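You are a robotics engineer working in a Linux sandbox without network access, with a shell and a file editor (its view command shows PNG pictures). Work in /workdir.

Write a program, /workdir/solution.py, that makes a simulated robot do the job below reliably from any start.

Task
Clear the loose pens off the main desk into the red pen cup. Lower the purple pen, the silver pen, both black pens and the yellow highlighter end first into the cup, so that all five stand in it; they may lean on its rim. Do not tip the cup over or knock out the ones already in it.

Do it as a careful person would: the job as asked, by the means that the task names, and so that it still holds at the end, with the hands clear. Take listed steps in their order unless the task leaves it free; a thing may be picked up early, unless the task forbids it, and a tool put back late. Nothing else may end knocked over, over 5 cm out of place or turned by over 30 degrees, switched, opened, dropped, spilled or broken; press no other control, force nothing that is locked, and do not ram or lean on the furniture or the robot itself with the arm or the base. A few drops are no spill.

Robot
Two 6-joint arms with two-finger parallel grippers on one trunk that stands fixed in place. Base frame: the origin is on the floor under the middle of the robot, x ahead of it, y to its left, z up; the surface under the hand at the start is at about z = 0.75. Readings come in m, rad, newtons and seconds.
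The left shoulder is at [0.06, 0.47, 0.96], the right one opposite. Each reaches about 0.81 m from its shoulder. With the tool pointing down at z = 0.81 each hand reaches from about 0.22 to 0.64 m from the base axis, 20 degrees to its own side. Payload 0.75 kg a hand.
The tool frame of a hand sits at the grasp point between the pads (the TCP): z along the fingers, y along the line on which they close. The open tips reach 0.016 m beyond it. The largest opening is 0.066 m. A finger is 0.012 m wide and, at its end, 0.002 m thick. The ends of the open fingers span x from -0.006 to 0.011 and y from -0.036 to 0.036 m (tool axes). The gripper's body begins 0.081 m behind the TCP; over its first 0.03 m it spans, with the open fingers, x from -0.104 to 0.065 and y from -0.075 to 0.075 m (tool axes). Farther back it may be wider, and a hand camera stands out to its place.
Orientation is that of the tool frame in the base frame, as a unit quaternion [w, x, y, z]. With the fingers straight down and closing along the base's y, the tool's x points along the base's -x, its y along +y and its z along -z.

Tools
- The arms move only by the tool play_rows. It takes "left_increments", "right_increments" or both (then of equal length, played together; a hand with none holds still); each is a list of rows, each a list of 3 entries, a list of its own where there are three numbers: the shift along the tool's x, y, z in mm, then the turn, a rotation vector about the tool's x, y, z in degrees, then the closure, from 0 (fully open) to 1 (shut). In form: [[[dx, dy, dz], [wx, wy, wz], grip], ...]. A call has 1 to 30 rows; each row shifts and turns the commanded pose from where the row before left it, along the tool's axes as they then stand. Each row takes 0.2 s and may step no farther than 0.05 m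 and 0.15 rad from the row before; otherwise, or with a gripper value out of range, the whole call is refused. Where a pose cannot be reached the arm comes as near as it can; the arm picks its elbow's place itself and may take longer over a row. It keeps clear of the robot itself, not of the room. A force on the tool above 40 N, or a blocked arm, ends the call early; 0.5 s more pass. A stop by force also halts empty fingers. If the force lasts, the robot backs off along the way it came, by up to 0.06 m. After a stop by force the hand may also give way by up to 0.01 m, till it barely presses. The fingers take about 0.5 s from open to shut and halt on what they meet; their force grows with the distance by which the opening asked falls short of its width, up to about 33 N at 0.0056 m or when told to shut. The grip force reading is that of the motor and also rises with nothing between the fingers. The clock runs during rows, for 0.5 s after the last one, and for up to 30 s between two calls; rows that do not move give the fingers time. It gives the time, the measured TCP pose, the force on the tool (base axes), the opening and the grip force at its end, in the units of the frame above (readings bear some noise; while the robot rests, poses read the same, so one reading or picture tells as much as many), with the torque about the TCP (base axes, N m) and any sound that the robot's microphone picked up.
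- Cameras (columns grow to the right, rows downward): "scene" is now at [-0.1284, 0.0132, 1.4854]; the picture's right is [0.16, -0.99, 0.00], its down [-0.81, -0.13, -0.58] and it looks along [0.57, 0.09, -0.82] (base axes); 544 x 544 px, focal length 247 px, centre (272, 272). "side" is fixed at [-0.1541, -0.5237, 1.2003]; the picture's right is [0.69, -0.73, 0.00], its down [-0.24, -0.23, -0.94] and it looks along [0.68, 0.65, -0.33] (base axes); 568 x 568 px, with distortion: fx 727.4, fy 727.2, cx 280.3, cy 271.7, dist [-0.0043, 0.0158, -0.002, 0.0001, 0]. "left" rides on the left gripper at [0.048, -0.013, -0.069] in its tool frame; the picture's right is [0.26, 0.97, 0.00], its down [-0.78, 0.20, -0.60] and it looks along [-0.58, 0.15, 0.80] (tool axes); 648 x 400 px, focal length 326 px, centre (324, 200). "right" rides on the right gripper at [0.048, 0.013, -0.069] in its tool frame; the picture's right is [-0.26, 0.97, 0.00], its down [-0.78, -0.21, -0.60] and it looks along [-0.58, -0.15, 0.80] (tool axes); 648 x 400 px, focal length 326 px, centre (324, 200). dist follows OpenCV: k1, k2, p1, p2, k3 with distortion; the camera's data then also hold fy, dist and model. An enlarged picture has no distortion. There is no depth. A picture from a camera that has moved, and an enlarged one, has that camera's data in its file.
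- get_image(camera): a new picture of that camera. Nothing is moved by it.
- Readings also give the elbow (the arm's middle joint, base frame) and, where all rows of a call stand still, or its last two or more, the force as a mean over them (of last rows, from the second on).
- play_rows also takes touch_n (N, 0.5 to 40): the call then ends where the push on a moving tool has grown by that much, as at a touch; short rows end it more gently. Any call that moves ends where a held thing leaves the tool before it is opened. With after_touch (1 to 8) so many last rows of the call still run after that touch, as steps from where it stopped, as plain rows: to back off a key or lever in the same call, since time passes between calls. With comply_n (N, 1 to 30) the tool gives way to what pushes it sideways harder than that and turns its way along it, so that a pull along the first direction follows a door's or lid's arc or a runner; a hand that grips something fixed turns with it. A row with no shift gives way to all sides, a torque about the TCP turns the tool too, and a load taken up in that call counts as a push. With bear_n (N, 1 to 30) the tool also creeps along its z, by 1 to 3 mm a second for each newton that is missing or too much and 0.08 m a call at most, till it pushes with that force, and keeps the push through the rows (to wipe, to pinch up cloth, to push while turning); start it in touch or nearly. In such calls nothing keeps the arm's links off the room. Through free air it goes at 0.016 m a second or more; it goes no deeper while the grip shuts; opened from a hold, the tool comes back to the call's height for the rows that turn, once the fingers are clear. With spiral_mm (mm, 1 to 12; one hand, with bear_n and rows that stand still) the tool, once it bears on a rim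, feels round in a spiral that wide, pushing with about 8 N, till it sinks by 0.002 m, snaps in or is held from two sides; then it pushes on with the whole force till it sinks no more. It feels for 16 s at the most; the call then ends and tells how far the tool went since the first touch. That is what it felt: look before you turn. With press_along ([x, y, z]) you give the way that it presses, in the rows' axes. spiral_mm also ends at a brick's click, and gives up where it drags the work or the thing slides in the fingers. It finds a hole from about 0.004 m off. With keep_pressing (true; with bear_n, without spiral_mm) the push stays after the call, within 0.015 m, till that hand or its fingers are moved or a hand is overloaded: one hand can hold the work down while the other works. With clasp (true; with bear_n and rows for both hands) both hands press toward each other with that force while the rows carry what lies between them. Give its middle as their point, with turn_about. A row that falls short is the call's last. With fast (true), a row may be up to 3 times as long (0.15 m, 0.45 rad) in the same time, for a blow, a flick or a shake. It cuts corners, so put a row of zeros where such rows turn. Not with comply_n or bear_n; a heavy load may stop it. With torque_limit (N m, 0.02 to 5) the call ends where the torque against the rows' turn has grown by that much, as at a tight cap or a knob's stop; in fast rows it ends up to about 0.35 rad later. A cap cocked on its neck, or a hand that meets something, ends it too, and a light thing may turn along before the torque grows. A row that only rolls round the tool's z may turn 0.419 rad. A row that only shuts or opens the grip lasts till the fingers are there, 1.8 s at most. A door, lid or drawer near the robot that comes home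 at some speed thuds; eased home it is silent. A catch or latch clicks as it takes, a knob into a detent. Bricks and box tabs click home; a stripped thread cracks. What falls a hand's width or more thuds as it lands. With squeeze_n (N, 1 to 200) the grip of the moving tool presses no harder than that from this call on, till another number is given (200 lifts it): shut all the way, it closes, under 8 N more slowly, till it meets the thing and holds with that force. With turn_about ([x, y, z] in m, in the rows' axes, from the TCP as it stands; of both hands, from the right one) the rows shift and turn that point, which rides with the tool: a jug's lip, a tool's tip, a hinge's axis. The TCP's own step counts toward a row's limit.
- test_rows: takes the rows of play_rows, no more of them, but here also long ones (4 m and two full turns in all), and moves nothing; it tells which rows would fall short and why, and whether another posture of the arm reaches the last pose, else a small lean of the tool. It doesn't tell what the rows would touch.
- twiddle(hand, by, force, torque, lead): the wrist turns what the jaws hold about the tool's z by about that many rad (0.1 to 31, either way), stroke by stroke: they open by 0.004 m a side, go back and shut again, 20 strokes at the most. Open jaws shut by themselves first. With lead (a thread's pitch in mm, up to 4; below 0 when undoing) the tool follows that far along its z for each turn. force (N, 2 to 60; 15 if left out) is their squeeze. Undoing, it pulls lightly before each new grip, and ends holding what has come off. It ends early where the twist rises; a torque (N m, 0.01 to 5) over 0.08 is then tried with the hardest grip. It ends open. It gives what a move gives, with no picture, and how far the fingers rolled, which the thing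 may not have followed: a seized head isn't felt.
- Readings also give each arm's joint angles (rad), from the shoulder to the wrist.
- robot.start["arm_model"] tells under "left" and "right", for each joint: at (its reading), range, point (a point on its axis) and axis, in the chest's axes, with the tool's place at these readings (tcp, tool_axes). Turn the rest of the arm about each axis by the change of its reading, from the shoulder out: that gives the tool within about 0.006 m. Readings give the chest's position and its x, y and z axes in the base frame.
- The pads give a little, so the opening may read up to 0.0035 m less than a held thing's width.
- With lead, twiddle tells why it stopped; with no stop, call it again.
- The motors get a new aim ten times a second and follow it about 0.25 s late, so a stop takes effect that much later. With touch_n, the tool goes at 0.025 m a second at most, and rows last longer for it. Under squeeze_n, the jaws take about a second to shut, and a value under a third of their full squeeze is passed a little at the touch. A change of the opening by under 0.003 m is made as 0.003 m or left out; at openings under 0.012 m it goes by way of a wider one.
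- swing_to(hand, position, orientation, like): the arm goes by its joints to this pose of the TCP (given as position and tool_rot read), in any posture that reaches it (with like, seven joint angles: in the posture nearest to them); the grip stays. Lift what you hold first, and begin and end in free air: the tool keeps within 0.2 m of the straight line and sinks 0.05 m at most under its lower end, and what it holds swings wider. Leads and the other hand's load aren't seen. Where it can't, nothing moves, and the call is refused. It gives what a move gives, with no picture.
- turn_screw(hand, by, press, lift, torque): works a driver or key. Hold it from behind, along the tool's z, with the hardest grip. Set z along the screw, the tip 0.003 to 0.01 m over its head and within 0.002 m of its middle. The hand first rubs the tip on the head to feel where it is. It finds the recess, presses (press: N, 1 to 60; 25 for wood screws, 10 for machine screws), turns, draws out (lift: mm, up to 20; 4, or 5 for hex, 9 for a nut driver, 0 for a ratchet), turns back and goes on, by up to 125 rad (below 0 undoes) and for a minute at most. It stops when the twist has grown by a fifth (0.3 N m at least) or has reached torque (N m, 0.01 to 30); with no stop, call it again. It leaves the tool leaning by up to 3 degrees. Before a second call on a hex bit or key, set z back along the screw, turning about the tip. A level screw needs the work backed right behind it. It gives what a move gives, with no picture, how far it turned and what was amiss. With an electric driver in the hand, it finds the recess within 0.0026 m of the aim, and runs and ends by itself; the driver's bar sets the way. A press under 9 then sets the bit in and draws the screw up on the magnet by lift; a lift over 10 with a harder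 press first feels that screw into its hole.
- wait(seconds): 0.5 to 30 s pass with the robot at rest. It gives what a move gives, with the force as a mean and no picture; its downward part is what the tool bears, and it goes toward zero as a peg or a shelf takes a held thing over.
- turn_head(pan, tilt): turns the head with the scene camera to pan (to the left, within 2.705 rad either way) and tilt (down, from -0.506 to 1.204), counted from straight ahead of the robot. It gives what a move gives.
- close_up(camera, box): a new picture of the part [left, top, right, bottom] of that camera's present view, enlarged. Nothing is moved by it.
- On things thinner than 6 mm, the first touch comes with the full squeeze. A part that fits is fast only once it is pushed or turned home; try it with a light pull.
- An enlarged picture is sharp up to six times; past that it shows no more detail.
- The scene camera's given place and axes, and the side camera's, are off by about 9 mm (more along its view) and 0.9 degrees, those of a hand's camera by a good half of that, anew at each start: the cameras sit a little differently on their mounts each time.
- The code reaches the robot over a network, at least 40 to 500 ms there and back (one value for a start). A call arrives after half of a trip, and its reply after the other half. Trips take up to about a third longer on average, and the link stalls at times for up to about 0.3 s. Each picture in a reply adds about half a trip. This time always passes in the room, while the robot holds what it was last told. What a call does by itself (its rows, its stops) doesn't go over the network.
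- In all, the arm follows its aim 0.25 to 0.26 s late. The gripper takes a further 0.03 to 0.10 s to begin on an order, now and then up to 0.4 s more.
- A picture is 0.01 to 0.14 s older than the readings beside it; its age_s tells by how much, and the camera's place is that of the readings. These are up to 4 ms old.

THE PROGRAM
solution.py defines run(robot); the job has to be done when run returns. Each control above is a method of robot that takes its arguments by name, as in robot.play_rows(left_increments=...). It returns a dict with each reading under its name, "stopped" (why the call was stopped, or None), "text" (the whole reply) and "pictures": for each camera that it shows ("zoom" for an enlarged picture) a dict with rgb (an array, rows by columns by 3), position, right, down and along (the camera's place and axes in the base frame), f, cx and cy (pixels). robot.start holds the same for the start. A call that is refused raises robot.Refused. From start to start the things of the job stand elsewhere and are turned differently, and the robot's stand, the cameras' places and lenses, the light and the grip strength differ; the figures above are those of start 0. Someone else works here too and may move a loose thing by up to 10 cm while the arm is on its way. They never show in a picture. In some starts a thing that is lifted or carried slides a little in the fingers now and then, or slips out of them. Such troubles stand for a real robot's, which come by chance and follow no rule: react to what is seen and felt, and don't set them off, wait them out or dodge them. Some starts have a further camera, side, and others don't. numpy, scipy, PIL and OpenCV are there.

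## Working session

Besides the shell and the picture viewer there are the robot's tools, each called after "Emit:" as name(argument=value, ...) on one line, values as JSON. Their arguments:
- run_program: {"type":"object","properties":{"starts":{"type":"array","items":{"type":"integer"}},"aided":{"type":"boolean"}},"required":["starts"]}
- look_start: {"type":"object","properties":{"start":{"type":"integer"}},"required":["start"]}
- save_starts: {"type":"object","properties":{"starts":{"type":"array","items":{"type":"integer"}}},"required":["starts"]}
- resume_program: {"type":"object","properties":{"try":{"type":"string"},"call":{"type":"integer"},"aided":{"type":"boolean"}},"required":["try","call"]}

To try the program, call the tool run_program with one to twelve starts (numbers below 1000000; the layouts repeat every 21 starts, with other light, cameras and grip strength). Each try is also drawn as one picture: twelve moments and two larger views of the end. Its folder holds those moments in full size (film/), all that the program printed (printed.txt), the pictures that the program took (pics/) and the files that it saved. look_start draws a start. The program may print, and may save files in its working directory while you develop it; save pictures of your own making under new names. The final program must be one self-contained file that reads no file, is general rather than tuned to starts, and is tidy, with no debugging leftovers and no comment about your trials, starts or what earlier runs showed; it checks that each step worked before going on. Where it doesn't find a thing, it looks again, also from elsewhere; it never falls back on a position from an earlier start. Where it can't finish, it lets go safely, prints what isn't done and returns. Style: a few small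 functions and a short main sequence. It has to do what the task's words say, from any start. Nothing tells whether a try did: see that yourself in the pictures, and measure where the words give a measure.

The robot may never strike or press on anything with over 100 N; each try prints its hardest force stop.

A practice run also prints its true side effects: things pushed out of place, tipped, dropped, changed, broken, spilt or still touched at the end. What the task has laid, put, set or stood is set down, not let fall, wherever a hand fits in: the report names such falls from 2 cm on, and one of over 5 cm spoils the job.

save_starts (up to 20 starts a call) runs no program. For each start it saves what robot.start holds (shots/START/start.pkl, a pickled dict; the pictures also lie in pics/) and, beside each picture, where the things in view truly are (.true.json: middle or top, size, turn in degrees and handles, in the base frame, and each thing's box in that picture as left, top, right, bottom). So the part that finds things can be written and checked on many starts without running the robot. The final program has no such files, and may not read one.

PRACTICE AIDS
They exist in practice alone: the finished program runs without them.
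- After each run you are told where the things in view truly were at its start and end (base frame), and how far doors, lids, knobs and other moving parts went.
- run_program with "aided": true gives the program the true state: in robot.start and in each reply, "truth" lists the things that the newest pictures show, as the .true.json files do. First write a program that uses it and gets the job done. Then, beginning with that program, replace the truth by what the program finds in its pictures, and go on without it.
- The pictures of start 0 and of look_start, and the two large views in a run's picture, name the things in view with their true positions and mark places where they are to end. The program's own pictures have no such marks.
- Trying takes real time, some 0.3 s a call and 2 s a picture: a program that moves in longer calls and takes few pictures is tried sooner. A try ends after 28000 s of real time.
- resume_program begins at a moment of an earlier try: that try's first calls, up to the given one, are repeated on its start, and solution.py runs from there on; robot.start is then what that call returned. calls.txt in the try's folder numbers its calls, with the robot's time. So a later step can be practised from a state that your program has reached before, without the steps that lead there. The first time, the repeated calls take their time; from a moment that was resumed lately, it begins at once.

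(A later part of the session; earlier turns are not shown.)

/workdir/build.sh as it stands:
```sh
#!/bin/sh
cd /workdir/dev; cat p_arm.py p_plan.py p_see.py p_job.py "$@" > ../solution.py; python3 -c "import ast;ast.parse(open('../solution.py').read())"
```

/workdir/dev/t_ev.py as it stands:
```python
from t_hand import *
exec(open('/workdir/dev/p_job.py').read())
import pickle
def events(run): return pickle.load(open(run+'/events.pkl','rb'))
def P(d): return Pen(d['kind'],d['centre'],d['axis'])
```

```bash
cd /workdir; cat dev/p_arm.py dev/p_plan.py
```

```text
"""Lower the loose pens on the desk, one by one and end first, into the red cup."""
from collections import Counter
from contextlib import suppress
from dataclasses import dataclass, replace
from itertools import product

import cv2
import numpy as np
from scipy import ndimage, optimize, spatial
from scipy.spatial.transform import Rotation

# The job. Lengths are in metres and angles in radians.
ORDER = ["purple", "silver", "black", "black", "yellow"]
PEN_SIZE = {"purple": (0.14, 0.009), "silver": (0.14, 0.009), "black": (0.14, 0.009), "yellow": (0.12, 0.013)}
DESK = 0.75
CUP_RADIUS, CUP_HEIGHT, CUP_FLOOR = 0.0375, 0.09, 0.003
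SAFE_HEIGHT = DESK + 0.17
WORK_AREA = np.array([0.52, -0.03, DESK])

# The robot.
AHEAD, LEFT, UP = np.eye(3)
SIDE = {"left": 1, "right": -1}
SHOULDER = {"left": np.array([0.06, 0.47, 0.96]), "right": np.array([0.06, -0.47, 0.96])}
MIRROR = {"left": np.array([-1.0, 1, 1, -1, 1, -1]), "right": np.ones(6)}
UPPER_ARM, FOREARM, HAND, CRANK = 0.3059, 0.3, 0.1997, 0.1974
JOINT_MIN = np.array([-3.0, -1.75, 0.40, -3.0, -1.78, -3.0])
JOINT_MAX = np.array([3.0, 1.19, 3.05, 3.0, 2.14, 3.0])
MAX_OPENING = 0.066
FINGERTIP = np.array([0.008, 0.0, 0.016])
# One finger, from its tip back: near x, far x, thickness and z, in the tool frame.
FINGER = np.array([[-0.004, 0.008, 0.002, 0.016], [-0.009, 0.011, 0.008, 0.003], [-0.012, 0.013, 0.014, -0.01],
                   [-0.015, 0.015, 0.018, -0.02], [-0.02, 0.02, 0.023, -0.035], [-0.028, 0.028, 0.027, -0.052]])


class Trouble(Exception):
    """A step did not work out as planned."""


# ---------------------------------------------------------------- geometry

def unit(v):
    return np.asarray(v, float) / np.linalg.norm(v)


def heading(angle):
    return np.array([np.cos(angle), np.sin(angle), 0.0])


def bearing(v):
    return np.arctan2(v[1], v[0])


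def turn(rotvec):
    return Rotation.from_rotvec(rotvec).as_matrix()


def turn_y(a):
    return np.array([[np.cos(a), 0, np.sin(a)], [0, 1, 0], [-np.sin(a), 0, np.cos(a)]])


def turn_z(a):
    return np.array([[np.cos(a), -np.sin(a), 0], [np.sin(a), np.cos(a), 0], [0, 0, 1]])


def frame(first, second):
    """Right-handed axes: one exactly along first, the next as near to second as can be."""
    third = unit(np.cross(first, second))
    return np.column_stack([first, np.cross(third, first), third])


def fingers_down(direction, tilt, roll=0.0):
    """Tool rotation that straddles a level direction, with the fingertips leading along it by tilt."""
    return turn(direction * roll) @ turn_z(bearing(direction)) @ turn_y(np.pi - tilt)


def forward(hand, joints):
    """Tool position and rotation for six joint angles."""
    a = joints * MIRROR[hand]
    elbow = SHOULDER[hand] + (turn_z(a[0]) @ turn_y(a[1] + CRANK))[:, 2] * UPPER_ARM
    forearm = turn_z(a[0]) @ turn_y(a[1] + a[2])
    rot = forearm @ turn_z(a[3]) @ turn_y(a[4]) @ turn_z(a[5])
    return elbow + forearm[:, 2] * FOREARM + rot[:, 2] * HAND, rot


def inverse(hand, pos, rot):
    """The posture with the wrist bent downward that reaches a tool pose, or None."""
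    wrist = pos - rot[:, 2] * HAND - SHOULDER[hand]
    cos_bend = (wrist @ wrist - UPPER_ARM ** 2 - FOREARM ** 2) / (2 * UPPER_ARM * FOREARM)
    if abs(cos_bend) >= 1:
        return None
    bend = np.arccos(cos_bend)
    pitch = (np.arctan2(np.hypot(*wrist[:2]), wrist[2])
             - np.arctan2(FOREARM * np.sin(bend), UPPER_ARM + FOREARM * cos_bend))
    m = (turn_z(bearing(wrist)) @ turn_y(pitch + bend)).T @ rot
    joints = MIRROR[hand] * [bearing(wrist), pitch - CRANK, bend + CRANK, np.arctan2(m[1, 2], m[0, 2]),
                             np.arccos(np.clip(m[2, 2], -1, 1)), np.arctan2(m[2, 1], -m[2, 0])]
    return joints if np.all(joints > JOINT_MIN) and np.all(joints < JOINT_MAX) else None


# ---------------------------------------------------------------- moving

class Arm:
    """One arm, moved in absolute poses, with the sag and friction of its soft joints offset."""

    def __init__(self, robot, hand):
        self.robot, self.hand = robot, hand
        self.closure = 0.0
        self.mount_votes = 0.0
        self.extra_sag, self.extra_friction = np.zeros((2, 6))
        self._read(robot.start)
        self.command = self.pos, self.rot

    def _read(self, reply):
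        w, x, y, z = reply[self.hand + "_tool_rot"]
        self.pos = np.array(reply[self.hand + "_position"])
        self.rot = Rotation.from_quat([x, y, z, w]).as_matrix()
        self.joints = np.delete(reply[self.hand + "_joint angles"], 2)
        self.gap = reply[self.hand + "_finger_gap"]
        if reply.get("stopped"):
            self.command = self.pos, self.rot
            raise Trouble(reply["stopped"])

    def _aim(self, joints, step):
        """The command that brings the joints to these angles while they move by step."""
        outward = heading(joints[0] * MIRROR[self.hand][0])
        lever = FOREARM * np.sin(joints[1] + joints[2]) + 0.1 * forward(self.hand, joints)[1][:, 2] @ outward
        reach = lever + UPPER_ARM * np.sin(joints[1] + CRANK)
        sag = np.array([0, 0.05 * reach, 0.016 * lever, 0, 0, 0])
        friction = np.array([0.003, 0.038 * abs(reach), 0.025 * abs(lever), 0.003, 0.004, 0.004])
        return joints - sag - self.extra_sag + (friction + self.extra_friction) * np.clip(step / 0.002, -1, 1)

    def _play(self, rows, **options):
        for first in range(0, len(rows), 30):
            self._read(self.robot.play_rows(**{self.hand + "_increments": rows[first:first + 30]}, **options))

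    def _rows_to(self, aim):
        pos, rot = forward(self.hand, aim)
        shift = self.command[1].T @ (pos - self.command[0])
        spin = Rotation.from_matrix(self.command[1].T @ rot).as_rotvec()
        parts = int(max(np.linalg.norm(shift) / 0.048, np.linalg.norm(spin) / 0.145)) + 1
        self.command = pos, rot
        return [[(turn(-spin * k / parts) @ shift * 1000 / parts).tolist(),
                 np.degrees(spin / parts).tolist(), self.closure] for k in range(parts)]

    def _still(self, count):
        return [[[0, 0, 0], [0, 0, 0], self.closure]] * count

    def _follow(self, path, learn=True):
        """Pass through these postures, and learn from what the joints then still lack."""
        if any(joints is None for joints in path) or np.abs(np.diff(path, axis=0)).max() > 1.0:
            raise Trouble("out of reach")
        steps = np.diff(path, axis=0) * (len(path) - 1)
        aims = [self._aim(joints, step) for joints, step in zip(path, [steps[0], *steps])]
        self._play([row for aim in aims for row in self._rows_to(aim)] + self._still(2))
        lack = learn * np.clip(path[-1] - self.joints, -0.008, 0.008) * (np.abs(steps[-1]) > 0.01)
        self.extra_sag -= 0.25 * lack
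        self.extra_friction += 0.25 * lack * np.sign(steps[-1])

    def move(self, pos, rot=None, step=0.02):
        """Go to a pose along a straight line, by about step a row."""
        spin = np.zeros(3) if rot is None else Rotation.from_matrix(self.rot.T @ rot).as_rotvec()
        count = int(max(np.linalg.norm(pos - self.pos) / step, np.linalg.norm(spin) / 0.1)) + 1
        self._follow([self.joints] + [inverse(self.hand, self.pos + (pos - self.pos) * s, self.rot @ turn(spin * s))
                                      for s in np.arange(1, count + 1) / count])

    def swing(self, pos, rot, tip=FINGERTIP):
        """Go to a pose by turning the joints evenly, raised wherever the tip would dip on the way."""
        goal = inverse(self.hand, pos, rot)
        if goal is None:
            raise Trouble("out of reach")
        floor = min(SAFE_HEIGHT, (pos + rot @ tip)[2])
        count = int(max(np.linalg.norm(goal - self.joints) / 0.13, np.linalg.norm(pos - self.pos) / 0.03)) + 1
        path = [self.joints]
        for joints in np.linspace(self.joints, goal, count + 1)[1:]:
            pos, rot = forward(self.hand, joints)
            raised = inverse(self.hand, pos + UP * max(0, floor - (pos + rot @ tip)[2]), rot)
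            path.append(joints if raised is None else raised)
        self._follow(path)

    def descend(self, pos, rot, heights, way=UP):
        """Come down on a pose by way of these heights over it, and ease off at a touch. Gives the height reached."""
        self.move(pos + way * heights[0], rot)
        path = [inverse(self.hand, pos + way * height, rot) for height in heights]
        lags = [0.007]
        for k, height in enumerate(heights[1:]):
            self._follow(path[k:k + 2], learn=False)
            lags.append(self.pos[2] - pos[2] - height)
            if lags[-1] > min(lags[-3:]) + 0.005:
                self._follow([self.joints + 0.001 * np.sign(path[k + 1] - path[k]), self.joints], learn=False)
                break
        return height + lags[-1]

    def rise(self, tip=FINGERTIP):
        """Go straight up until the tip is above everything on the desk."""
        lack = SAFE_HEIGHT - (self.pos + self.rot @ tip)[2]
        if lack > 0.005:
            self.move(self.pos + UP * lack)

    def grip(self, opening):
        self.closure = float(1 - opening / MAX_OPENING)
        self._play(self._still(3))

    def look(self):
        return develop(self.robot.get_image(camera=self.hand)["pictures"][self.hand])


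# ---------------------------------------------------------------- planning

STUBS = {"purple": (0.025, 0.035, 0.045), "silver": (0.025, 0.035, 0.045), "black": (0.025, 0.035, 0.045),
         "yellow": (0.019, 0.027)}
FINGER_ROOM = 0.017
HOVER = 0.15
STANDBY = 0.155


@dataclass
class Pen:
    kind: str
    centre: np.ndarray
    axis: np.ndarray

    @property
    def length(self):
        return PEN_SIZE[self.kind][0]

    @property
    def width(self):
        return PEN_SIZE[self.kind][1]

    def point(self, share):
        """A point on the axis: 0 is the end to be held, 1 the end that goes in first."""
        return self.centre + np.multiply.outer(np.asarray(share) - 0.5, self.axis) * self.length

    def moved(self, pos, rot=np.eye(3)):
        return Pen(self.kind, pos + rot @ self.centre, rot @ self.axis)

    def seen_from(self, pos, rot):
        return self.moved(-rot.T @ pos, rot.T)


@dataclass
class Scene:
    """The desk as the head camera has it."""
    cup: np.ndarray
    pens: list
    clutter: np.ndarray
    overview: dict


@dataclass
class Grasp:
    hand: str
    pen: Pen
    stub: float
    tilt: float
    roll: float

    def pose(self, back=0.0):
        """The tool pose with the fingertips on the desk astride the pen, or back from there with its end in view."""
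        rot = fingers_down(self.pen.axis, self.tilt, self.roll)
        spot = self.pen.point(self.stub / self.pen.length) - UP * self.pen.width / 2
        return spot - rot @ (FINGERTIP + [-(self.stub + 0.01) * (max(back, 0) / HOVER) ** 1.5, 0, back]), rot

    def overhead(self, back=0.0):
        pos, rot = self.pose(back)
        return pos + UP * max(0, SAFE_HEIGHT - (pos + rot @ FINGERTIP)[2]), rot

    def held(self):
        """The pen in the tool frame."""
        return self.pen.seen_from(*self.pose())


def hand_outline(opening):
    """Points on the fingers, their rail and the camera mounts, in the tool frame."""
    fingers = [(x, side * (opening / 2 + thick), z) for *xs, thick, z in FINGER for x in xs for side in (-1, 1)]
    rail = list(product((-0.02, 0.02), np.linspace(-0.075, 0.075, 7), [-0.075]))
    mounts = [(x, y, z) for y in (-0.026, 0.026) for x, z in
              ((0.04, -0.07), (0.065, -0.07), (0.065, -0.095), (-0.06, -0.09), (-0.104, -0.09), (-0.13, -0.12))]
    return np.array(fingers + rail + mounts)


def crowding(points, spots, radius, height, margin):
    """By how much the points come closer than margin to upright columns that stand on the spots."""
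    if not len(spots):
        return 0.0
    out = spatial.distance.cdist(points[:, :2], np.asarray(spots)[:, :2]).min(axis=1) - radius
    over = points[:, 2] - DESK - height
    clearance = np.where((out > 0) & (over > 0), np.hypot(out, over), np.maximum(out, over))
    return max(0.0, margin - clearance.min())


def awkwardness(hand, poses):
    """A cost that grows toward the limits of the arm; infinite if it cannot pass through the poses."""
    path = [inverse(hand, pos, rot) for pos, rot in poses]
    if any(joints is None for joints in path) or np.abs(np.diff(path, axis=0)).max() > 1.5:
        return np.inf
    room = np.minimum(path - JOINT_MIN, JOINT_MAX - path).min(axis=0)
    straight_wrist = np.maximum(0.45 - np.array(path)[:, 4], 0).max()
    return 8 * np.maximum([0, 0.1, 0.45, 0.9, 0.2, 0.3] - room, 0).sum() + 8 * straight_wrist


def standing_position(held, rot, cup):
    """Where the tool is when the held pen stands on the cup's floor and crosses the middle of its mouth."""
    return cup + UP * CUP_FLOOR + 0.075 * (rot @ held.axis) * [1, 1, 0] - rot @ held.point(1)


def plan_insertion(hand, held, scene):
    """Cost and tool rotation for standing a held pen in the cup: from the side, its top leaning away from the head."""
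    options, outline = [], hand_outline(held.width)
    for angle, lean, pitch in product(*map(np.radians, ([55, 65, 75, 85, 95], [12, 6, 0, -8], [0, 8, 15]))):
        approach = heading(-SIDE[hand] * angle)
        rot = frame(unit(-UP - AHEAD * np.tan(lean) - approach * np.tan(pitch)), approach) @ frame(held.axis, UP).T
        pos = standing_position(held, rot, scene.cup)
        cost = awkwardness(hand, [(pos - rot @ held.axis * back, rot) for back in (STANDBY, 0.07, -0.025)])
        points = pos + outline @ rot.T
        options.append((cost + 2 * abs(angle - np.radians(75)) + 8 * (np.radians(12) - lean) + 5 * pitch
                        + 300 * crowding(points, scene.clutter, 0.005, 0.045, 0.015)
                        + 300 * max(0, DESK + 0.035 - points[:, 2].min()), rot))
    return min(options, key=lambda option: option[0])


def collision_cost(points, scene):
    """A cost for coming near the cup, the pens that stand in it or the other things on the desk."""
    return (400 * crowding(points, [scene.cup], CUP_RADIUS, CUP_HEIGHT, 0.02)
            + 200 * crowding(points, [scene.cup + 0.015 * AHEAD], 0.048, 0.135, 0.015)
            + 300 * crowding(points, scene.clutter, 0.003, 0.045, 0.012))


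def grasp_cost(grasp, scene):
    pos, rot = grasp.pose()
    poses = [grasp.overhead(HOVER), grasp.pose(HOVER), grasp.pose(0.06), grasp.pose(-0.015), grasp.overhead()]
    cost = awkwardness(grasp.hand, poses)
    if cost == np.inf:
        return cost
    outline = hand_outline(grasp.pen.width + FINGER_ROOM) @ rot.T
    points = np.vstack([outline + grasp.pose(back)[0] for back in (0, 0.025, 0.06, 0.1)]
                       + [outline + pos + 0.04 * UP, hand_outline(MAX_OPENING) @ rot.T + grasp.pose(HOVER)[0]])
    others = [p for pen in scene.pens if np.any(pen.centre != grasp.pen.centre) for p in pen.point(np.linspace(0, 1, 30))]
    return (cost + 4 * abs(grasp.tilt - np.radians(30)) + 60 * grasp.roll ** 2 + 100 * grasp.stub
            + 3 * np.linalg.norm(pos - SHOULDER[grasp.hand])
            + collision_cost(points, scene) + 300 * crowding(points, others, 0.006, 0.011, 0.005))


def plan_lift(grasp, scene):
    """The shift that takes a gripped pen up and, as far as there is room, in from the desk's front edge."""
    pos, rot = grasp.pose()
    load = np.vstack([pos + hand_outline(grasp.pen.width) @ rot.T, grasp.pen.point(np.linspace(0, 1, 15))])
    wanted, options = np.clip(scene.cup[0] + 0.03 - pos[0], 0, 0.15), []
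    for share, aside in product((1, 0.7, 0.4, 0), (0, 0.04, -0.04, 0.08, -0.08)):
        shift = np.array([share * wanted, aside, SAFE_HEIGHT - DESK])
        points = np.vstack([load + shift * part for part in np.linspace(0.1, 1, 10)])
        options.append((awkwardness(grasp.hand, [(pos, rot), (pos + shift, rot)]) + collision_cost(points, scene)
                        + 25 * (1 - share) * wanted + 8 * abs(aside), shift))
    return min(options, key=lambda option: option[0])[1]


def plan_grasp(kind, scene, failed):
    """The pen, the hand, the place on the pen and the lean of the fingers that leave the most room."""
    options = []
    for pen, hand, way, tilt in product(scene.pens, SIDE, (1, -1), np.radians([10, 20, 30, 38])):
        if pen.kind == kind:
            grasps = [Grasp(hand, replace(pen, axis=way * pen.axis), stub, tilt, roll)
                      for stub in STUBS[kind] for roll in np.radians([0, -7, 7, -13, 13])]
            repeats = sum(1 + (old.tilt == tilt) for old in failed
                          if old.hand == hand and np.linalg.norm(old.pen.point(0) - grasps[0].pen.point(0)) < 0.02)
            shared = plan_insertion(hand, grasps[0].held(), scene)[0] / 2 + 1.2 * repeats
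            options += [(shared + grasp_cost(grasp, scene), grasp) for grasp in grasps]
    cost, grasp = min(options, key=lambda option: option[0])
    if cost == np.inf:
        raise Trouble("neither hand reaches it")
    return grasp


def lookout_pose(hand, x=0.38):
    """Out of the head camera's way, with the hand's own camera on the middle of the desk."""
    pos = np.array([x, 0.34 * SIDE[hand], DESK + 0.29])
    return pos, fingers_down(heading(bearing(WORK_AREA - pos)), np.radians(18))
```

```bash
cd /workdir; cat dev/p_see.py
```

```text
# ---------------------------------------------------------------- seeing

CELL = 0.001
# Weights on log red, green and blue under which such a pen exceeds the desk by about 1, and a shadow does not.
COLOUR_KEY = {"purple": (2.4, -5, 2.6), "silver": (-24, 40, -16), "black": (-0.4, -0.4, -0.4), "yellow": (0.3, 1.3, -1.6)}
RING = np.array([heading(angle) for angle in np.linspace(0, 2 * np.pi, 48, endpoint=False)])
MOUNT_SHIFTS = np.array([(x, y, 0) for x, y in product(np.arange(-0.01, 0.0101, 0.0005), repeat=2)])


def project(picture, points):
    rays = points - picture["position"]
    flat = np.stack([rays @ picture["right"], rays @ picture["down"]], axis=-1)
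    return [picture["cx"], picture["cy"]] + picture["f"] * flat / np.maximum(rays @ picture["along"], 1e-3)[..., None]


def develop(picture):
    """Add the logarithm of the colours, in which light and exposure are mere offsets."""
    return {**picture, "log": np.log(cv2.GaussianBlur(picture["rgb"].astype(np.float32), (0, 0), 0.7) + 12)}


def sample(picture, pixels):
    """Log colours at a grid of pixel places; NaN where the picture does not show them."""
    return cv2.remap(picture["log"], (pixels - 0.5).astype(np.float32), None, cv2.INTER_LINEAR,
                     borderValue=(np.nan,) * 3)


class Head:
    """The head camera, turned to the desk, with enlarged views of any part of it."""

    def __init__(self, robot):
        self.robot = robot
        robot.turn_head(pan=0, tilt=0.85)
        self.view = robot.get_image(camera="scene")["pictures"]["scene"]

    def look(self, centre, reach):
        half = self.view["f"] * reach / ((centre - self.view["position"]) @ self.view["along"])
        box = np.tile(project(self.view, centre).round(), 2) + round(half) * np.array([-1, -1, 1, 1])
        return develop(self.robot.close_up(camera="scene", box=box.astype(int).tolist())["pictures"]["zoom"])


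def grid(centre, axis, side, reach):
    """Points of a plane: rows step along axis and columns along side, as far as reach says."""
    rows, columns = (np.arange(-round(r / CELL), round(r / CELL) + 1) * CELL for r in reach)
    return centre + rows[:, None, None] * axis + columns[:, None] * side


def finger_outline(arm, side):
    """The edge of one finger as its own camera sees it, in the base frame."""
    outline = np.array([(0.015, 0.018, -0.02), (0.008, 0.0015, 0.016), (-0.004, 0, 0.016), (-0.015, 0.003, -0.02)])
    return arm.pos + (outline + [0, arm.gap / 2, 0]) * [1, side, 1] @ arm.rot.T


def align_to_fingers(picture, arm):
    """Correct the place of a hand camera by where its fingers appear, and blank the fingers out."""
    shifts = MOUNT_SHIFTS @ arm.rot.T
    for side, first in product((-1, 1), (0, 2)):
        edge = project(picture, np.linspace(*finger_outline(arm, side)[first:first + 2], 14) - shifts[:, None])
        outward = -2 * side * unit(edge[0, -1] - edge[0, 0])[::-1] * [1, -1]
        step = (sample(picture, edge + outward) - sample(picture, edge - outward)).mean(axis=2)
        arm.mount_votes = arm.mount_votes + np.nan_to_num(step).clip(-0.3, 0.6).mean(axis=1)
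    picture = {**picture, "position": picture["position"] + shifts[np.argmax(arm.mount_votes)]}
    hidden = np.zeros(picture["log"].shape[:2], np.uint8)
    for side in (-1, 1):
        a, b, c, d = project(picture, finger_outline(arm, side))
        cv2.fillPoly(hidden, [np.int32([b + 6 * (a - b), b, c, c + 6 * (d - c)])], 1)
    picture["log"][cv2.dilate(hidden, np.ones((7, 7))) > 0] = np.nan
    return picture


def stand_out(values):
    """By how much each place exceeds its surroundings, from 0 to 1; NaN stays NaN."""
    levels = np.uint8(np.clip(128 + 20 * np.nan_to_num(values - np.nanmedian(values)), 0, 255))
    return np.clip((np.float32(levels) - cv2.medianBlur(levels, 35)) / 20, 0, 1) + 0 * values


def bar_kernel(length, width, angle):
    """Weights that average over a bar at this angle to the columns, less the strips beside it."""
    steps = np.arange(-round(length / 2 / CELL) - 12, round(length / 2 / CELL) + 13) * CELL
    along = np.abs(steps[:, None] * np.cos(angle) + steps * np.sin(angle))
    across = np.abs(steps * np.cos(angle) - steps[:, None] * np.sin(angle))
    bar = np.clip((width / 2 - across) / CELL + 0.5, 0, 1) * (along < length / 2)
    flanks = np.clip((0.003 - np.abs(across - width / 2 - 0.006)) / CELL + 0.5, 0, 1) * (along < length / 2)
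    return np.float32(bar / bar.sum() - flanks / flanks.sum())


def bar_scores(evidence, length, width, angles):
    """For each place, the score and the angle of the best bar centred there."""
    scores = np.array([cv2.filter2D(np.nan_to_num(evidence), -1, bar_kernel(length, width, angle),
                                    borderType=cv2.BORDER_CONSTANT) for angle in angles])
    return scores.max(axis=0), angles[scores.argmax(axis=0)]


def bar_start(evidence, cell, angle, width):
    """Where the bar through a cell begins, measured from that cell, and whether that beginning shows."""
    steps = np.arange(-100, 101)
    offsets = np.linspace(-1, 1, 13) * (width / 2 + 0.005) / CELL
    rows = cell[0] + steps[:, None] * np.cos(angle) - offsets * np.sin(angle)
    columns = cell[1] + steps[:, None] * np.sin(angle) + offsets * np.cos(angle)
    strip = ndimage.map_coordinates(evidence, [rows, columns], order=1, cval=np.nan)
    profile = np.sort(strip[:, 3:10], axis=1)[:, 3:].mean(axis=1) - np.nan_to_num(np.fmin(strip[:, 0], strip[:, -1]))
    gains = np.cumsum(np.nan_to_num(profile - 0.4 * np.nanpercentile(profile, 80)))
    last = np.argmax(gains - np.minimum.accumulate(gains))
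    first = last - np.argmin(gains[last::-1])
    return steps[first] * CELL, first > 3 and np.isfinite(profile[first - 3])


def colour_evidence(colours, kind):
    evidence, dark = (stand_out(colours @ np.float32(COLOUR_KEY[key])) for key in (kind, "black"))
    if kind == "black":
        return ndimage.grey_closing(np.nan_to_num(dark) ** 2, 5) + 0 * dark
    return evidence * (1 - dark) if kind == "silver" else evidence


def edge_evidence(picture, pixels):
    """Where sharp upright edges lie close together, as along a shiny pen and unlike along its shadow."""
    smooth = cv2.GaussianBlur(picture["log"], (3, 9), 0)
    detail = cv2.GaussianBlur(np.abs(smooth - cv2.GaussianBlur(smooth, (7, 1), 0)), (5, 5), 0)
    detail = sample({"log": detail}, pixels).mean(axis=2)
    evidence = np.clip(np.nan_to_num(detail - 2 * np.nanmedian(detail)) / 0.012, 0, 1)
    return ndimage.grey_closing(evidence, (1, 7)) + 0 * detail


def best_bar(evidence, points, centre, reach, pen, swing):
    """Score, cell and angle of the bar that best fits part of a pen, the nearer to centre the better."""
    scores, angles = bar_scores(evidence, 0.6 * pen.length, pen.width, np.arange(-swing, swing + 0.01, 0.02))
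    away = np.linalg.norm(points - centre, axis=2) / reach
    cell = np.unravel_index(np.argmax(scores * (1 - 0.3 * away ** 2).clip(0)), scores.shape)
    return scores[cell], cell, angles[cell]


def trace_lying(picture, pen, slack):
    """Find a lying pen near where it is expected, by the half that is to be held."""
    points = grid(pen.point(0.3), pen.axis, np.cross(UP, pen.axis), (0.075 + slack, 0.03 + slack))
    pixels = project(picture, points)
    by_colour, by_edges = {"silver": (0, 1), "black": (1, 0.7)}.get(pen.kind, (1, 0))
    evidence = np.maximum(by_colour * colour_evidence(sample(picture, pixels), pen.kind),
                          by_edges * edge_evidence(picture, pixels))
    score, cell, angle = best_bar(evidence, points, pen.point(0.3), slack, pen, swing=0.24)
    axis = turn(UP * angle) @ pen.axis
    first, end_shows = bar_start(evidence, cell, angle, pen.width)
    first = first + 0.002 if end_shows else min(first, (pen.point(0) - points[cell]) @ axis)
    found = Pen(pen.kind, points[cell] + axis * (first + pen.length / 2), axis)
    if score < 0.25 or np.linalg.norm(found.point(0) - pen.point(0)) > slack + 0.015:
        raise Trouble("the pen is not where it was")
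    return found


def trace_held(picture, before, pen, normal):
    """Find the hanging pen, as a bar in the plane of the finger pads that an earlier picture lacks."""
    side = np.cross(normal, pen.axis)
    points = grid(pen.point(0.7), -pen.axis, side, (0.125, 0.08))
    now = sample(picture, project(picture, points))
    change = now - sample(before, project(before, points))
    change = np.abs(change - np.nanmedian(change, axis=(0, 1))).max(axis=2)
    scale = 8 if pen.kind == "silver" else 3
    contrast = np.max([stand_out(sign * scale * now[..., k]) for sign in (1, -1) for k in (0, 2)], axis=0)
    evidence = np.minimum(contrast, scale * change)
    score, cell, angle = best_bar(evidence, points, pen.point(0.7), 0.06, pen, swing=0.6)
    if score < 0.25:
        raise Trouble("the held pen is not in sight")
    axis = pen.axis * np.cos(angle) - side * np.sin(angle)
    known = (pen.point(1) - points[cell]) @ axis
    tip = points[cell] + axis * np.clip(-bar_start(evidence, cell, angle, pen.width)[0], known - 0.012, known + 0.045)
    ray = unit(tip - picture["position"])
    return Pen(pen.kind, tip + ray * ((pen.point(1) - tip) @ ray) - axis * pen.length / 2, axis)


def red_pixels(picture):
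    """The pixel places of the largest red thing, out to its glossy edges."""
    excess = picture["log"][..., :1] - picture["log"][..., 1:]
    core = ndimage.binary_opening(excess.min(axis=2) > 0.5, iterations=2)
    blobs, count = ndimage.label(ndimage.binary_dilation(core, iterations=6))
    sizes = np.bincount(blobs[core], minlength=count + 1)
    if sizes.max() < 300:
        raise Trouble("the cup is not in sight")
    away = ndimage.distance_transform_edt(~core | (blobs != sizes.argmax())) / np.sqrt(sizes.max())
    excess = excess - np.nanmedian(excess[(away > 0.15) & (away < 0.5)], axis=0)
    return np.argwhere(ndimage.binary_opening((excess > [0.33, 0.25]).all(axis=2)) & (away < 0.15))[:, ::-1]


def cylinder(radius, height):
    return np.vstack([RING * radius, RING * radius + UP * height])


def locate_cup(picture, guess, on_desk):
    """The middle of the cup's base, fitted to its red outline; on_desk, to the near side of that only."""
    pixels = red_pixels(picture)
    directions = RING[RING[:, 1] > (-0.2 if on_desk else -2), :2]
    extent = (pixels @ directions.T).max(axis=0) + np.abs(directions).max(axis=1) / 2

    def misfit(cup):
        outline = (project(picture, cup + cylinder(CUP_RADIUS, CUP_HEIGHT)) @ directions.T).max(axis=0)
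        return np.append(outline - extent, 1e4 * on_desk * (cup[2] - DESK))

    fit = optimize.least_squares(misfit, optimize.least_squares(misfit, guess).x, loss="soft_l1", f_scale=0.5, x_scale=0.01)
    if np.median(np.abs(fit.fun)) > 0.07 * np.sqrt(len(pixels)):
        raise Trouble("the red outline is not that of the upright cup")
    return fit.x


DESK_GRID = grid(WORK_AREA + 0.005 * UP, AHEAD, LEFT, (0.25, 0.43))


def desk_map(pictures, cup):
    """Log colours of the desk top as if from above; NaN where the cup and the pens in it may hide the desk."""
    merged = np.nan
    for picture in pictures:
        hidden = np.zeros(picture["log"].shape[:2], np.uint8)
        cv2.fillConvexPoly(hidden, cv2.convexHull(np.int32(project(picture, cup + cylinder(0.041, 0.14)))), 1)
        shown = {"log": np.where(hidden[..., None], np.nan, picture["log"])}
        merged = np.where(np.isnan(merged), sample(shown, project(picture, DESK_GRID)), merged)
    return merged


def find_leads(colours):
    """Where dark lines run out of sight or on for longer than a pen, as cables do."""
    dark = stand_out(colours @ np.float32(COLOUR_KEY["black"]))
    lines = ndimage.label(dark > 0.7)[0]
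    spans = [np.hypot(rows.stop - rows.start, columns.stop - columns.start) for rows, columns in ndimage.find_objects(lines)]
    seeds = (np.array([0, *spans])[lines] * CELL > 0.19) | ndimage.binary_dilation(np.isnan(dark), iterations=3, border_value=1)
    return ndimage.binary_dilation(np.isin(lines, lines[seeds & (lines > 0)]), iterations=4)


def find_pens(colours, expected):
    """The loose pens on a map of the desk. Those that are not expected there have to show more plainly."""
    pens, expected, colours, leads = [], list(expected), colours.copy(), find_leads(colours)
    for kind in ("yellow", "purple", "silver", "black", "black"):
        evidence = colour_evidence(colours, kind) * ~(leads & (kind in ("black", "silver")))
        scores, angles = bar_scores(evidence, *PEN_SIZE[kind], np.radians(np.arange(0, 180, 4)))
        scores[np.abs(DESK_GRID[..., 0] - WORK_AREA[0]) > 0.2] = 0
        cell = np.unravel_index(scores.argmax(), scores.shape)
        if scores[cell] > (0.3 if sum(pen.kind == kind for pen in pens) < expected.count(kind) else 0.5):
            pens.append(Pen(kind, DESK_GRID[cell], heading(angles[cell])))
            along, _, across = np.abs((DESK_GRID - DESK_GRID[cell]) @ frame(pens[-1].axis, UP)).T
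            colours[((along < pens[-1].length / 2 + 0.008) & (across < pens[-1].width / 2 + 0.004)).T] = np.nan
    return pens


def find_clutter(colours):
    """Points on the bulky things that are paler in tint than the desk."""
    tint = colours @ np.float32(COLOUR_KEY["silver"])
    tint = cv2.blur(np.nan_to_num(tint - np.nanmedian(tint)), (9, 9)).clip(0)
    bulky = ndimage.binary_opening(cv2.morphologyEx(tint, cv2.MORPH_TOPHAT, np.ones((201, 1))) > 0.45, np.ones((35, 35)))
    return DESK_GRID[::8, ::8][bulky[::8, ::8]]
```

```bash
cd /workdir; cat dev/p_job.py; cat dev/logger.py
```

```text
# ---------------------------------------------------------------- the job

DESK_STEPS = [0.024, 0.013, 0.009, 0.005, 0.001, -0.003, -0.007, -0.011]
CUP_STEPS = [0.125, 0.1, 0.088, 0.076, 0.064, 0.054, 0.044, 0.036, 0.028, 0.02, 0.012, 0.006, 0,
             -0.006, -0.012, -0.018, -0.024]
TRIES = 6


def sight_cup(head, cup):
    """A picture of the cup and the space above it, and where the cup stands in that picture."""
    picture = head.look(cup + 0.12 * UP, 0.2)
    return picture, locate_cup(picture, cup, on_desk=True)


def park(arm, x=0.38):
    pos, rot = lookout_pose(arm.hand, x)
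    if arm.closure:
        arm.grip(MAX_OPENING)
    if np.linalg.norm(arm.pos - pos) > 0.03:
        arm.swing(pos, rot)


def survey(head, arms, to_do):
    """Clear the view and map the desk."""
    for arm in arms.values():
        park(arm)
    overview, cup = sight_cup(head, locate_cup(head.look(WORK_AREA, 0.3), WORK_AREA, on_desk=True))
    colours = desk_map([head.look(WORK_AREA + LEFT * y, 0.25) for y in (0.2, -0.2)], cup)
    return Scene(cup, find_pens(colours, to_do), find_clutter(colours), overview)


def search(arms, scene, kind):
    """Look with the hands' cameras for a pen that the head does not see."""
    for x, arm in product((0.38, 0.56), arms.values()):
        park(arm, x)
        picture = align_to_fingers(arm.look(), arm)
        park(arm)
        with suppress(Trouble):
            picture["position"] = picture["position"] + scene.cup - locate_cup(picture, scene.cup, on_desk=False)
        pens = [pen for pen in find_pens(desk_map([picture], scene.cup), [kind]) if pen.kind == kind]
        if pens:
            return pens
    raise Trouble("it is not in sight")


def rehearse(head, arm, held, rot, scene):
    """Take the empty hand to where it will lower the pen. Gives how much farther on it has the cup than the head."""
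    offset = np.zeros(3)
    for _ in range(3):
        arm.swing(standing_position(held, rot, scene.cup + offset) + 0.11 * UP - 0.025 * rot[:, 2], rot)
        seen = locate_cup(align_to_fingers(arm.look(), arm), scene.cup, on_desk=False)
        last, offset = offset, (seen - scene.cup) * [1, 1, 0]
        if np.linalg.norm(sight_cup(head, scene.cup)[1] - scene.cup) > 0.008 or np.linalg.norm(offset) > 0.06:
            raise Trouble("the cup is not where it was")
        if np.linalg.norm(offset - last) < 0.015:
            return offset
    raise Trouble("the hand does not see the cup steadily")


def close_in(arm, grasp, back, slack, trust=1.0):
    """Go to a distance from the pen and correct the grasp by the hand's camera, until the pen is where it is thought."""
    for _ in range(3):
        arm.move(*grasp.pose(back))
        pen = trace_lying(align_to_fingers(arm.look(), arm), grasp.pen, slack)
        shift = pen.point(0) - grasp.pen.point(0)
        grasp = replace(grasp, pen=pen.moved((trust - 1) * shift))
        if abs(shift @ pen.axis) < slack and abs(np.cross(shift, pen.axis)[2]) < 0.6 * slack:
            return grasp
    raise Trouble("the pen does not stay in its place")


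def pinch(arm, width):
    """Nearly close the fingers, seat them on the desk so that they reach well down the pen's sides, and squeeze."""
    arm.grip(width + 0.005)
    arm.move(arm.pos - 0.003 * UP)
    arm.grip(0)
    if not -0.002 < arm.gap - width < 0.004:
        raise Trouble("the fingers did not close on the pen")


def pick(arm, grasp):
    """Close in on the pen by sight, feel for the desk and grip. Gives the grasp as it was made."""
    arm.swing(*grasp.overhead(HOVER))
    grasp = close_in(arm, grasp, HOVER, 0.035, trust=0.6)
    arm.grip(grasp.pen.width + FINGER_ROOM)
    grasp = close_in(arm, grasp, 0.06, 0.018)
    for _ in range(3):
        grasp = close_in(arm, grasp, 0.028, 0.01)
        height = max(arm.descend(*grasp.pose(), DESK_STEPS), DESK + 0.002 - grasp.pen.centre[2])
        grasp = replace(grasp, pen=trace_lying(align_to_fingers(arm.look(), arm), grasp.pen.moved(UP * height), 0.014))
        along, _, across = np.abs((grasp.pose()[0] - arm.pos) @ frame(grasp.pen.axis, UP))
        if along < 0.009 and across < 0.006:
            pinch(arm, grasp.pen.width)
            return grasp
    raise Trouble("the fingers did not come down astride the pen")


def sight_held(head, arm, held, rot, offset, scene):
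    """Hold the pen upright beside the cup. Gives it in the tool frame as the head sees it, and updates the cup's place."""
    arm.rise(held.point(1))
    beside = scene.cup + offset + [0.03, 0.06 * SIDE[arm.hand], STANDBY]
    arm.swing(standing_position(held, rot, beside), rot, held.point(1))
    if arm.gap < held.width - 0.005:
        raise Trouble("the pen slipped out")
    picture, scene.cup = sight_cup(head, scene.cup)
    pos = arm.pos - offset
    return trace_held(picture, scene.overview, held.moved(pos, arm.rot), arm.rot[:, 1]).seen_from(pos, arm.rot)


def stand_up(head, arm, held, rot, offset, scene):
    """Turn the hand until the pen hangs as planned. Gives the pen in the tool frame and the tool's rotation."""
    for _ in range(4):
        last, held = held, sight_held(head, arm, held, rot, offset, scene)
        if held.axis @ last.axis > np.cos(np.radians(8)):
            return held, rot
        cost, rot = plan_insertion(arm.hand, held, scene)
        if cost > 12:
            break
    raise Trouble("the pen cannot be stood up as it is held")


def insert(head, arm, held, rot, offset, scene):
    """Lower the pen along its length until it stands in the cup; where something is in the way, try beside that."""
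    for x, y, allowed in ((0, 0, 0.02), (0.01, 0.008, 0.02), (-0.005, -0.011, 0.03), (-0.008, 0.008, 0.04)):
        held, rot = stand_up(head, arm, held, rot, offset, scene)
        pos, way = standing_position(held, rot, scene.cup + offset + [x, y, 0]), rot @ held.axis / (rot @ held.axis)[2]
        arm.move(pos + way * STANDBY, rot)
        height = arm.descend(pos, rot, CUP_STEPS, way)
        if height < allowed and np.linalg.norm(sight_cup(head, scene.cup)[1] - scene.cup) < 0.02:
            arm.grip(held.width + 0.01)
            arm.move(arm.pos - 0.05 * arm.rot[:, 2], step=0.01)
            return
        arm.move(pos + way * STANDBY, rot)
    raise Trouble("the pen does not go down into the cup")


def put_back(arm, grasp):
    arm.rise(grasp.held().point(1))
    arm.swing(*grasp.overhead(), grasp.held().point(1))
    arm.descend(*grasp.pose(), [0.05, *DESK_STEPS])


def stow(head, arm, grasp, scene):
    """Take one pen from the desk to the cup. If that fails, the pen goes back and the hand ends clear."""
    lift, rot = plan_lift(grasp, scene), plan_insertion(arm.hand, grasp.held(), scene)[1]
    offset = rehearse(head, arm, grasp.held(), rot, scene)
    try:
        grasp = pick(arm, replace(grasp, pen=grasp.pen.moved(offset)))
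        try:
            held = grasp.pen.seen_from(arm.pos, arm.rot)
            arm.move(arm.pos + lift)
            insert(head, arm, held, rot, offset, scene)
        except Trouble:
            if arm.closure == 1 and arm.gap > 0.003:
                put_back(arm, grasp)
            raise
    finally:
        if arm.closure == 1:
            arm.grip(grasp.pen.width + FINGER_ROOM)
        arm.rise()


def run(robot):
    head, arms = Head(robot), {hand: Arm(robot, hand) for hand in SIDE}
    to_do, given_up, tried, setbacks = list(ORDER), [], [], 0
    for _ in range(24):
        try:
            scene = survey(head, arms, to_do)
            to_do += (Counter(pen.kind for pen in scene.pens) - Counter(to_do + given_up)).elements()
            if not to_do:
                break
            if to_do[0] not in [pen.kind for pen in scene.pens]:
                scene.pens += search(arms, scene, to_do[0])
            tried.append(plan_grasp(to_do[0], scene, tried))
            stow(head, arms[tried[-1].hand], tried[-1], scene)
            to_do, setbacks = to_do[1:], 0
        except (Trouble, robot.Refused) as trouble:
            print(f"{to_do[0] if to_do else 'last look'}: {trouble}")
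            setbacks += 1
            if setbacks == TRIES:
                given_up, to_do, setbacks = given_up + to_do[:1], to_do[1:], 0
    print("Not in the cup: " + ", ".join(given_up + to_do) if given_up + to_do else "All five pens stand in the cup.")
import sys as _sys, pickle as _pickle, traceback as _tb
np.set_printoptions(precision=3,suppress=True,linewidth=220)
_DBG=open('dbg.txt','w')
def dbg(*a): print(*a,file=_DBG,flush=True)
class Logged:
    def __init__(s,robot):
        s._r=robot; s.start=robot.start; s.Refused=robot.Refused; s.log=[]; s.truth=[]; s.npic=0; s.events=[]; s.score=0
        s._add('start',{},robot.start,'')
    def _add(s,name,kw,r,tag):
        q={k:v for k,v in r.items() if k not in('pictures','text')}
        if 'sound' in r.get('text','').lower() or 'thud' in r.get('text','').lower(): dbg('   sound:',[l for l in r['text'].split('\n') if 'sound' in l.lower() or 'thud' in l.lower()])
        q['pictures']={c:{k:v for k,v in p.items() if k!='rgb'} for c,p in r.get('pictures',{}).items()}
        s.log.append((name,kw,q,{'tag':tag}))
    def __getattr__(s,name):
        if name.startswith('_') or name=='kinds': raise AttributeError(name)
        f=getattr(s._r,name)
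        def g(**kw):
            r=f(**kw); fr=_sys._getframe(1)
            while fr.f_code.co_name in('look','sight_cup','w','<listcomp>','<dictcomp>','<genexpr>','_play','_follow'): fr=fr.f_back
            s._add(name,kw,r,fr.f_code.co_name)
            if r.get('pictures'):
                s.npic+=1
                if 'truth' in r: s.truth=r['truth']
            return r
        return g
def _slim(x):
    if isinstance(x,Arm): return dict(hand=x.hand,pos=x.pos,rot=x.rot,gap=x.gap,joints=x.joints)
    if isinstance(x,Pen): return dict(kind=x.kind,centre=x.centre,axis=x.axis)
    if isinstance(x,Grasp): return dict(hand=x.hand,pen=_slim(x.pen),stub=x.stub,tilt=x.tilt,roll=x.roll)
    if isinstance(x,Scene): return dict(cup=x.cup.copy(),pens=_slim(x.pens))
    if isinstance(x,(list,tuple)): return [_slim(v) for v in x]
    if isinstance(x,(float,int,str,bool,np.generic)) or (isinstance(x,np.ndarray) and x.size<50): return x
    return None
_R=[None]
def _watch(name):
    if name not in globals(): return
    f=globals()[name]
    def w(*a,**k):
        R=_R[0]; args=_slim(a); n0=len(R.log)
        try: r=f(*a,**k)
        except Trouble as e:
            R.events.append((name,n0,len(R.log),args,str(e),None)); dbg(f'  !{name} call {len(R.log)-1} pic {R.npic-1}: {str(e)[:110]}'); raise
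        R.events.append((name,n0,len(R.log),args,None,_slim(r))); _show(name,R,a,r); return r
    globals()[name]=w
def _tp(R): return [t for t in R.truth if t['name'] in('pen','highlighter')]
def _tc(R): return next((t for t in R.truth if t['name']=='pen cup'),None)
def _mm(v): return (np.asarray(v)*1e3).round().astype(int).tolist()
def _incup(R):
    c=_tc(R); return [(_mm((np.array(t['centre'])-c['centre'])[:2]),_mm(t['foot_top_z'][0]-0.753)) for t in _tp(R) if t['centre'][2]>0.775] if c else ''
def _show(name,R,a,r):
    if name=='plan_grasp': dbg(f'PLAN {r.pen.kind} {r.hand} stub {r.stub*1e3:.0f} tilt {np.degrees(r.tilt):.0f} roll {np.degrees(r.roll):.0f} at {r.pen.point(0)[:2]} az {np.degrees(bearing(r.pen.axis)):.0f} cost {grasp_cost(r,a[1]):.1f} call {len(R.log)}')
    if name=='best_bar': R.score=r[0]
    if name=='trace_lying': _DBG.write(f' |p{R.npic-1} {R.score:.2f}{_mm((r.point(0)-a[1].point(0))@frame(a[1].axis,np.cross(UP,a[1].axis)))[:2]} {np.degrees(np.cross(a[1].axis,r.axis)[2]):.0f}d')
    if name=='plan_lift': _DBG.write(f'   lift {_mm(r[:2])}')
    if name=='rehearse': dbg(f'   offset {_mm(r)} p{R.npic-2}')
    if name=='descend':
        f=[l[2] for l in R.log if 'left_position' in l[2]][-1][a[0].hand+'_ft_force']; _DBG.write(f' |down {r*1e3:.0f} {_mm(a[0].pos-a[1])} F{f[2]:.0f}')
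    if name=='pinch':
        L=[l[2] for l in R.log if 'left_position' in l[2]][-4:]; h=a[0].hand; dbg(f' |seat {[round((l[h+"_position"][2]-L[0][h+"_position"][2])*1e3,1) for l in L[1:]]} F{L[2][h+"_ft_force"][2]:.0f} gap {a[0].gap}')
    if name=='sight_held':
        arm=a[1]; p=r.moved(arm.pos-a[4],arm.rot); e=a[2].moved(arm.pos-a[4],arm.rot); c=_tc(R); s=''; cup=a[5].cup
        if c and _tp(R):
            t=max(_tp(R),key=lambda t:t['centre'][2]); s=f'err {_mm(p.centre-cup-(np.array(t["centre"])-[*c["centre"][:2],DESK]))}'
        dbg(f'   p{R.npic-1} held {R.score:.2f} d {_mm(p.point(1)-e.point(1))} tip {_mm(p.point(1)-cup)} axis {p.axis.round(2)} {s}')
    if name=='insert': dbg(' |released',_incup(R))
    if name=='search': dbg('SEARCH',r)
    if name=='survey':
        sc=r; c=_tc(R); dbg(f'{name.upper()} t {[l[2]["t"] for l in R.log if "t" in l[2]][-1]:.0f} cup {_mm(sc.cup[:2])}',''.join(p.kind[0] for p in sc.pens),*(['true',_mm(c['centre'][:2]),_incup(R)] if c else []))
for _n in('plan_grasp','best_bar','trace_lying','rehearse','plan_lift','pick','pinch','sight_held','insert','survey','put_back','search','stow','let_go'): _watch(_n)
descend=Arm.descend; _watch('descend'); Arm.descend=descend
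_run=run
def run(robot):
    r=_R[0]=Logged(robot)
    try: _run(r)
    except Exception: dbg(_tb.format_exc()); raise
    finally:
        _pickle.dump(r.log,open('log.pkl','wb')); _pickle.dump(r.events,open('events.pkl','wb'))
```

```bash
cd /workdir/dev; cat t_plan.py; sed -i 's/np.maximum(\[0, 0.1, 0.45, 0.9, 0.2, 0.3\] - room/np.maximum([0, 0.1, 0.33, 0.9, 0.2, 0.3] - room/' p_arm.py; cd ..; ./build.sh logger.py; cd dev; time python3 t_plan.py
```

```text
from t_ev import *
M=pickle.load(open('/tmp/maps.pkl','rb')); from layouts import things
for s,(tag,c,K) in enumerate(M[:21]):
    t=time.time(); c=np.float32(c); pens=find_pens(c,ORDER); K=[Pen(*k) for k in K]; T=things(s)
    err=max(min(np.linalg.norm((p.centre-k.centre)[:2]) for k in K if k.kind==p.kind) for p in pens)
    off=K[0].centre-kinds(T)[0][1]['centre']; cup=np.array([t['centre'] for t in T if t['name']=='pen cup'][0])+off; cup[2]=DESK
    sc=Scene(cup,pens,find_clutter(c),None); out=[]
    for kind in ORDER:
        g=plan_grasp(kind,sc,[]); pos,rot=g.pose(); held=g.held(); ci,R=plan_insertion(g.hand,held,sc)
        outline=hand_outline(g.pen.width+FINGER_ROOM); pts=np.vstack([outline@rot.T+p for p in(pos,pos-0.025*rot[:,2],pos-0.08*rot[:,2])])
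        c1=0.1-crowding(pts,[sc.cup],CUP_RADIUS,CUP_HEIGHT,0.1); c2=0.1-crowding(pts,sc.clutter,0,0.042,0.1); d=R@held.axis
        out.append(f"{g.hand[0]} s{g.stub*1e3:.0f} t{np.degrees(g.tilt):.0f} r{np.degrees(g.roll):.0f} {min(c1,c2,.099)*1e3:.0f} c{grasp_cost(g,sc):.0f}+{ci:.0f} L{(plan_lift(g,sc)[:2]*100).round().astype(int).tolist()}".replace(", ",","))
        sc.pens=[p for p in sc.pens if np.any(p.centre!=g.pen.centre)]
    print(s,len(pens),f'e{err*1e3:.0f}',' | '.join(out),f'{time.time()-t:.0f}s')
0 5 e9 l s25 t30 r0 62 c4+1 L[13,4] | l s25 t30 r0 92 c4+1 L[15,0] | r s25 t30 r0 99 c4+2 L[15,0] | r s25 t30 r0 99 c4+2 L[14,-4] | l s19 t30 r0 67 c4+1 L[10,4] 8s
1 5 e7 l s25 t30 r0 87 c4+0 L[15,0] | l s25 t30 r0 49 c4+0 L[10,0] | r s25 t30 r0 99 c4+0 L[15,0] | r s25 t38 r0 99 c4+1 L[10,4] | r s19 t20 r0 86 c4+1 L[15,-8] 8s
2 5 e6 l s25 t30 r0 20 c4+1 L[0,0] | l s25 t30 r0 83 c4+1 L[14,0] | r s25 t30 r0 99 c4+1 L[1,0] | r s25 t30 r0 99 c4+1 L[1,0] | r s19 t30 r0 74 c4+1 L[4,0] 7s
3 5 e6 l s25 t20 r7 15 c6+0 L[6,0] | l s25 t38 r0 18 c5+0 L[7,8] | r s25 t30 r0 43 c4+0 L[6,0] | r s25 t30 r-7 99 c5+0 L[7,0] | r s19 t30 r13 23 c7+0 L[6,-4] 8s
4 5 e6 l s25 t20 r0 20 c5+0 L[0,0] | l s25 t30 r0 25 c4+0 L[8,8] | r s25 t30 r0 84 c4+0 L[10,0] | r s25 t10 r0 99 c6+1 L[12,0] | r s19 t30 r-7 79 c4+0 L[13,0] 9s
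5 5 e5 l s25 t30 r0 37 c4+0 L[15,0] | l s25 t30 r0 89 c4+0 L[15,0] | r s25 t30 r-7 99 c5+0 L[15,0] | r s25 t30 r0 99 c4+0 L[15,4] | r s19 t30 r0 99 c3+0 L[12,0] 9s
6 5 e8 l s25 t20 r7 15 c6+1 L[7,0] | l s25 t30 r0 86 c4+2 L[15,8] | r s25 t30 r0 99 c4+1 L[15,0] | r s25 t20 r0 99 c5+0 L[15,0] | r s19 t30 r0 94 c4+1 L[15,0] 8s
7 5 e6 l s25 t30 r0 42 c4+0 L[9,0] | l s25 t30 r0 19 c5+0 L[2,4] | r s25 t30 r0 99 c4+0 L[2,0] | r s25 t30 r0 99 c4+0 L[0,0] | r s19 t20 r0 60 c6+1 L[8,0] 8s
8 5 e11 l s25 t30 r-7 23 c5+0 L[1,0] | l s25 t30 r0 18 c4+0 L[5,0] | r s25 t30 r0 99 c4+0 L[11,0] | r s25 t30 r0 91 c4+0 L[1,0] | r s19 t30 r0 55 c4+0 L[6,0] 7s
9 5 e8 l s25 t20 r0 35 c5+0 L[1,0] | l s25 t30 r0 75 c4+0 L[15,0] | r s25 t30 r0 99 c4+0 L[8,0] | r s25 t30 r0 99 c4+0 L[14,0] | r s19 t20 r0 68 c4+1 L[8,0] 7s
10 5 e5 l s35 t20 r7 16 c7+1 L[0,0] | l s25 t30 r0 33 c4+0 L[5,0] | r s25 t38 r-7 99 c5+0 L[11,4] | r s25 t30 r0 99 c5+0 L[10,0] | r s19 t30 r0 90 c4+0 L[10,0] 7s
11 5 e4 l s25 t30 r7 28 c6+0 L[0,4] | l s25 t30 r0 71 c4+0 L[13,0] | r s25 t38 r0 99 c5+0 L[10,0] | r s25 t30 r-7 99 c5+0 L[11,0] | r s19 t10 r-7 55 c8+2 L[0,-4] 7s
12 5 e13 l s25 t30 r0 50 c4+2 L[15,4] | l s25 t30 r0 32 c4+2 L[7,8] | r s25 t30 r0 99 c4+3 L[15,0] | r s25 t30 r0 99 c4+3 L[15,0] | r s19 t30 r0 63 c4+2 L[11,-8] 7s
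13 5 e5 l s25 t20 r0 32 c5+0 L[10,0] | l s25 t30 r0 66 c4+0 L[11,0] | r s25 t38 r0 99 c4+0 L[15,8] | r s25 t30 r-7 99 c6+0 L[6,4] | r s19 t30 r0 52 c4+0 L[10,0] 7s
14 5 e8 l s25 t30 r0 89 c6+0 L[15,0] | l s25 t30 r0 90 c4+0 L[15,0] | r s25 t30 r0 99 c4+2 L[15,0] | r s25 t30 r0 99 c4+2 L[15,0] | r s19 t30 r0 99 c3+2 L[15,0] 7s
15 5 e7 l s25 t10 r13 17 c9+1 L[0,0] | l s25 t30 r0 39 c4+0 L[10,4] | r s25 t30 r0 99 c4+0 L[8,0] | r s25 t30 r0 76 c4+0 L[1,0] | r s19 t30 r0 57 c4+0 L[8,0] 7s
16 5 e9 l s25 t30 r0 25 c4+0 L[7,4] | l s25 t38 r-13 7 c19+0 L[0,8] | r s25 t30 r0 99 c4+1 L[13,0] | r s25 t20 r0 99 c5+0 L[7,0] | r s19 t30 r0 26 c4+1 L[7,-4] 7s
17 5 e5 l s25 t30 r0 47 c4+1 L[15,0] | l s25 t30 r0 45 c4+1 L[14,0] | r s25 t30 r0 99 c4+0 L[15,0] | r s25 t30 r0 99 c4+0 L[15,0] | l s19 t30 r7 31 c5+1 L[6,8] 7s
18 5 e6 l s45 t20 r0 16 c7+1 L[3,0] | l s25 t30 r0 29 c5+0 L[9,4] | r s25 t30 r0 99 c4+0 L[8,0] | r s25 t20 r0 99 c5+0 L[4,0] | r s19 t30 r0 86 c4+0 L[3,-4] 9s
19 5 e6 l s25 t30 r0 0 c9+1 L[4,4] | l s25 t30 r0 29 c4+1 L[6,4] | r s25 t30 r0 99 c4+2 L[15,0] | r s25 t20 r0 99 c5+1 L[15,0] | r s19 t30 r0 87 c4+2 L[15,-8] 8s
20 5 e3 l s25 t30 r0 54 c4+0 L[11,0] | l s25 t30 r0 59 c4+0 L[10,0] | r s25 t30 r0 99 c4+0 L[0,0] | r s25 t30 r0 99 c4+0 L[11,0] | r s19 t38 r13 15 c12+0 L[1,-8] 9s
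real	2m42.177s
user	2m34.331s
sys	0m7.929s
```

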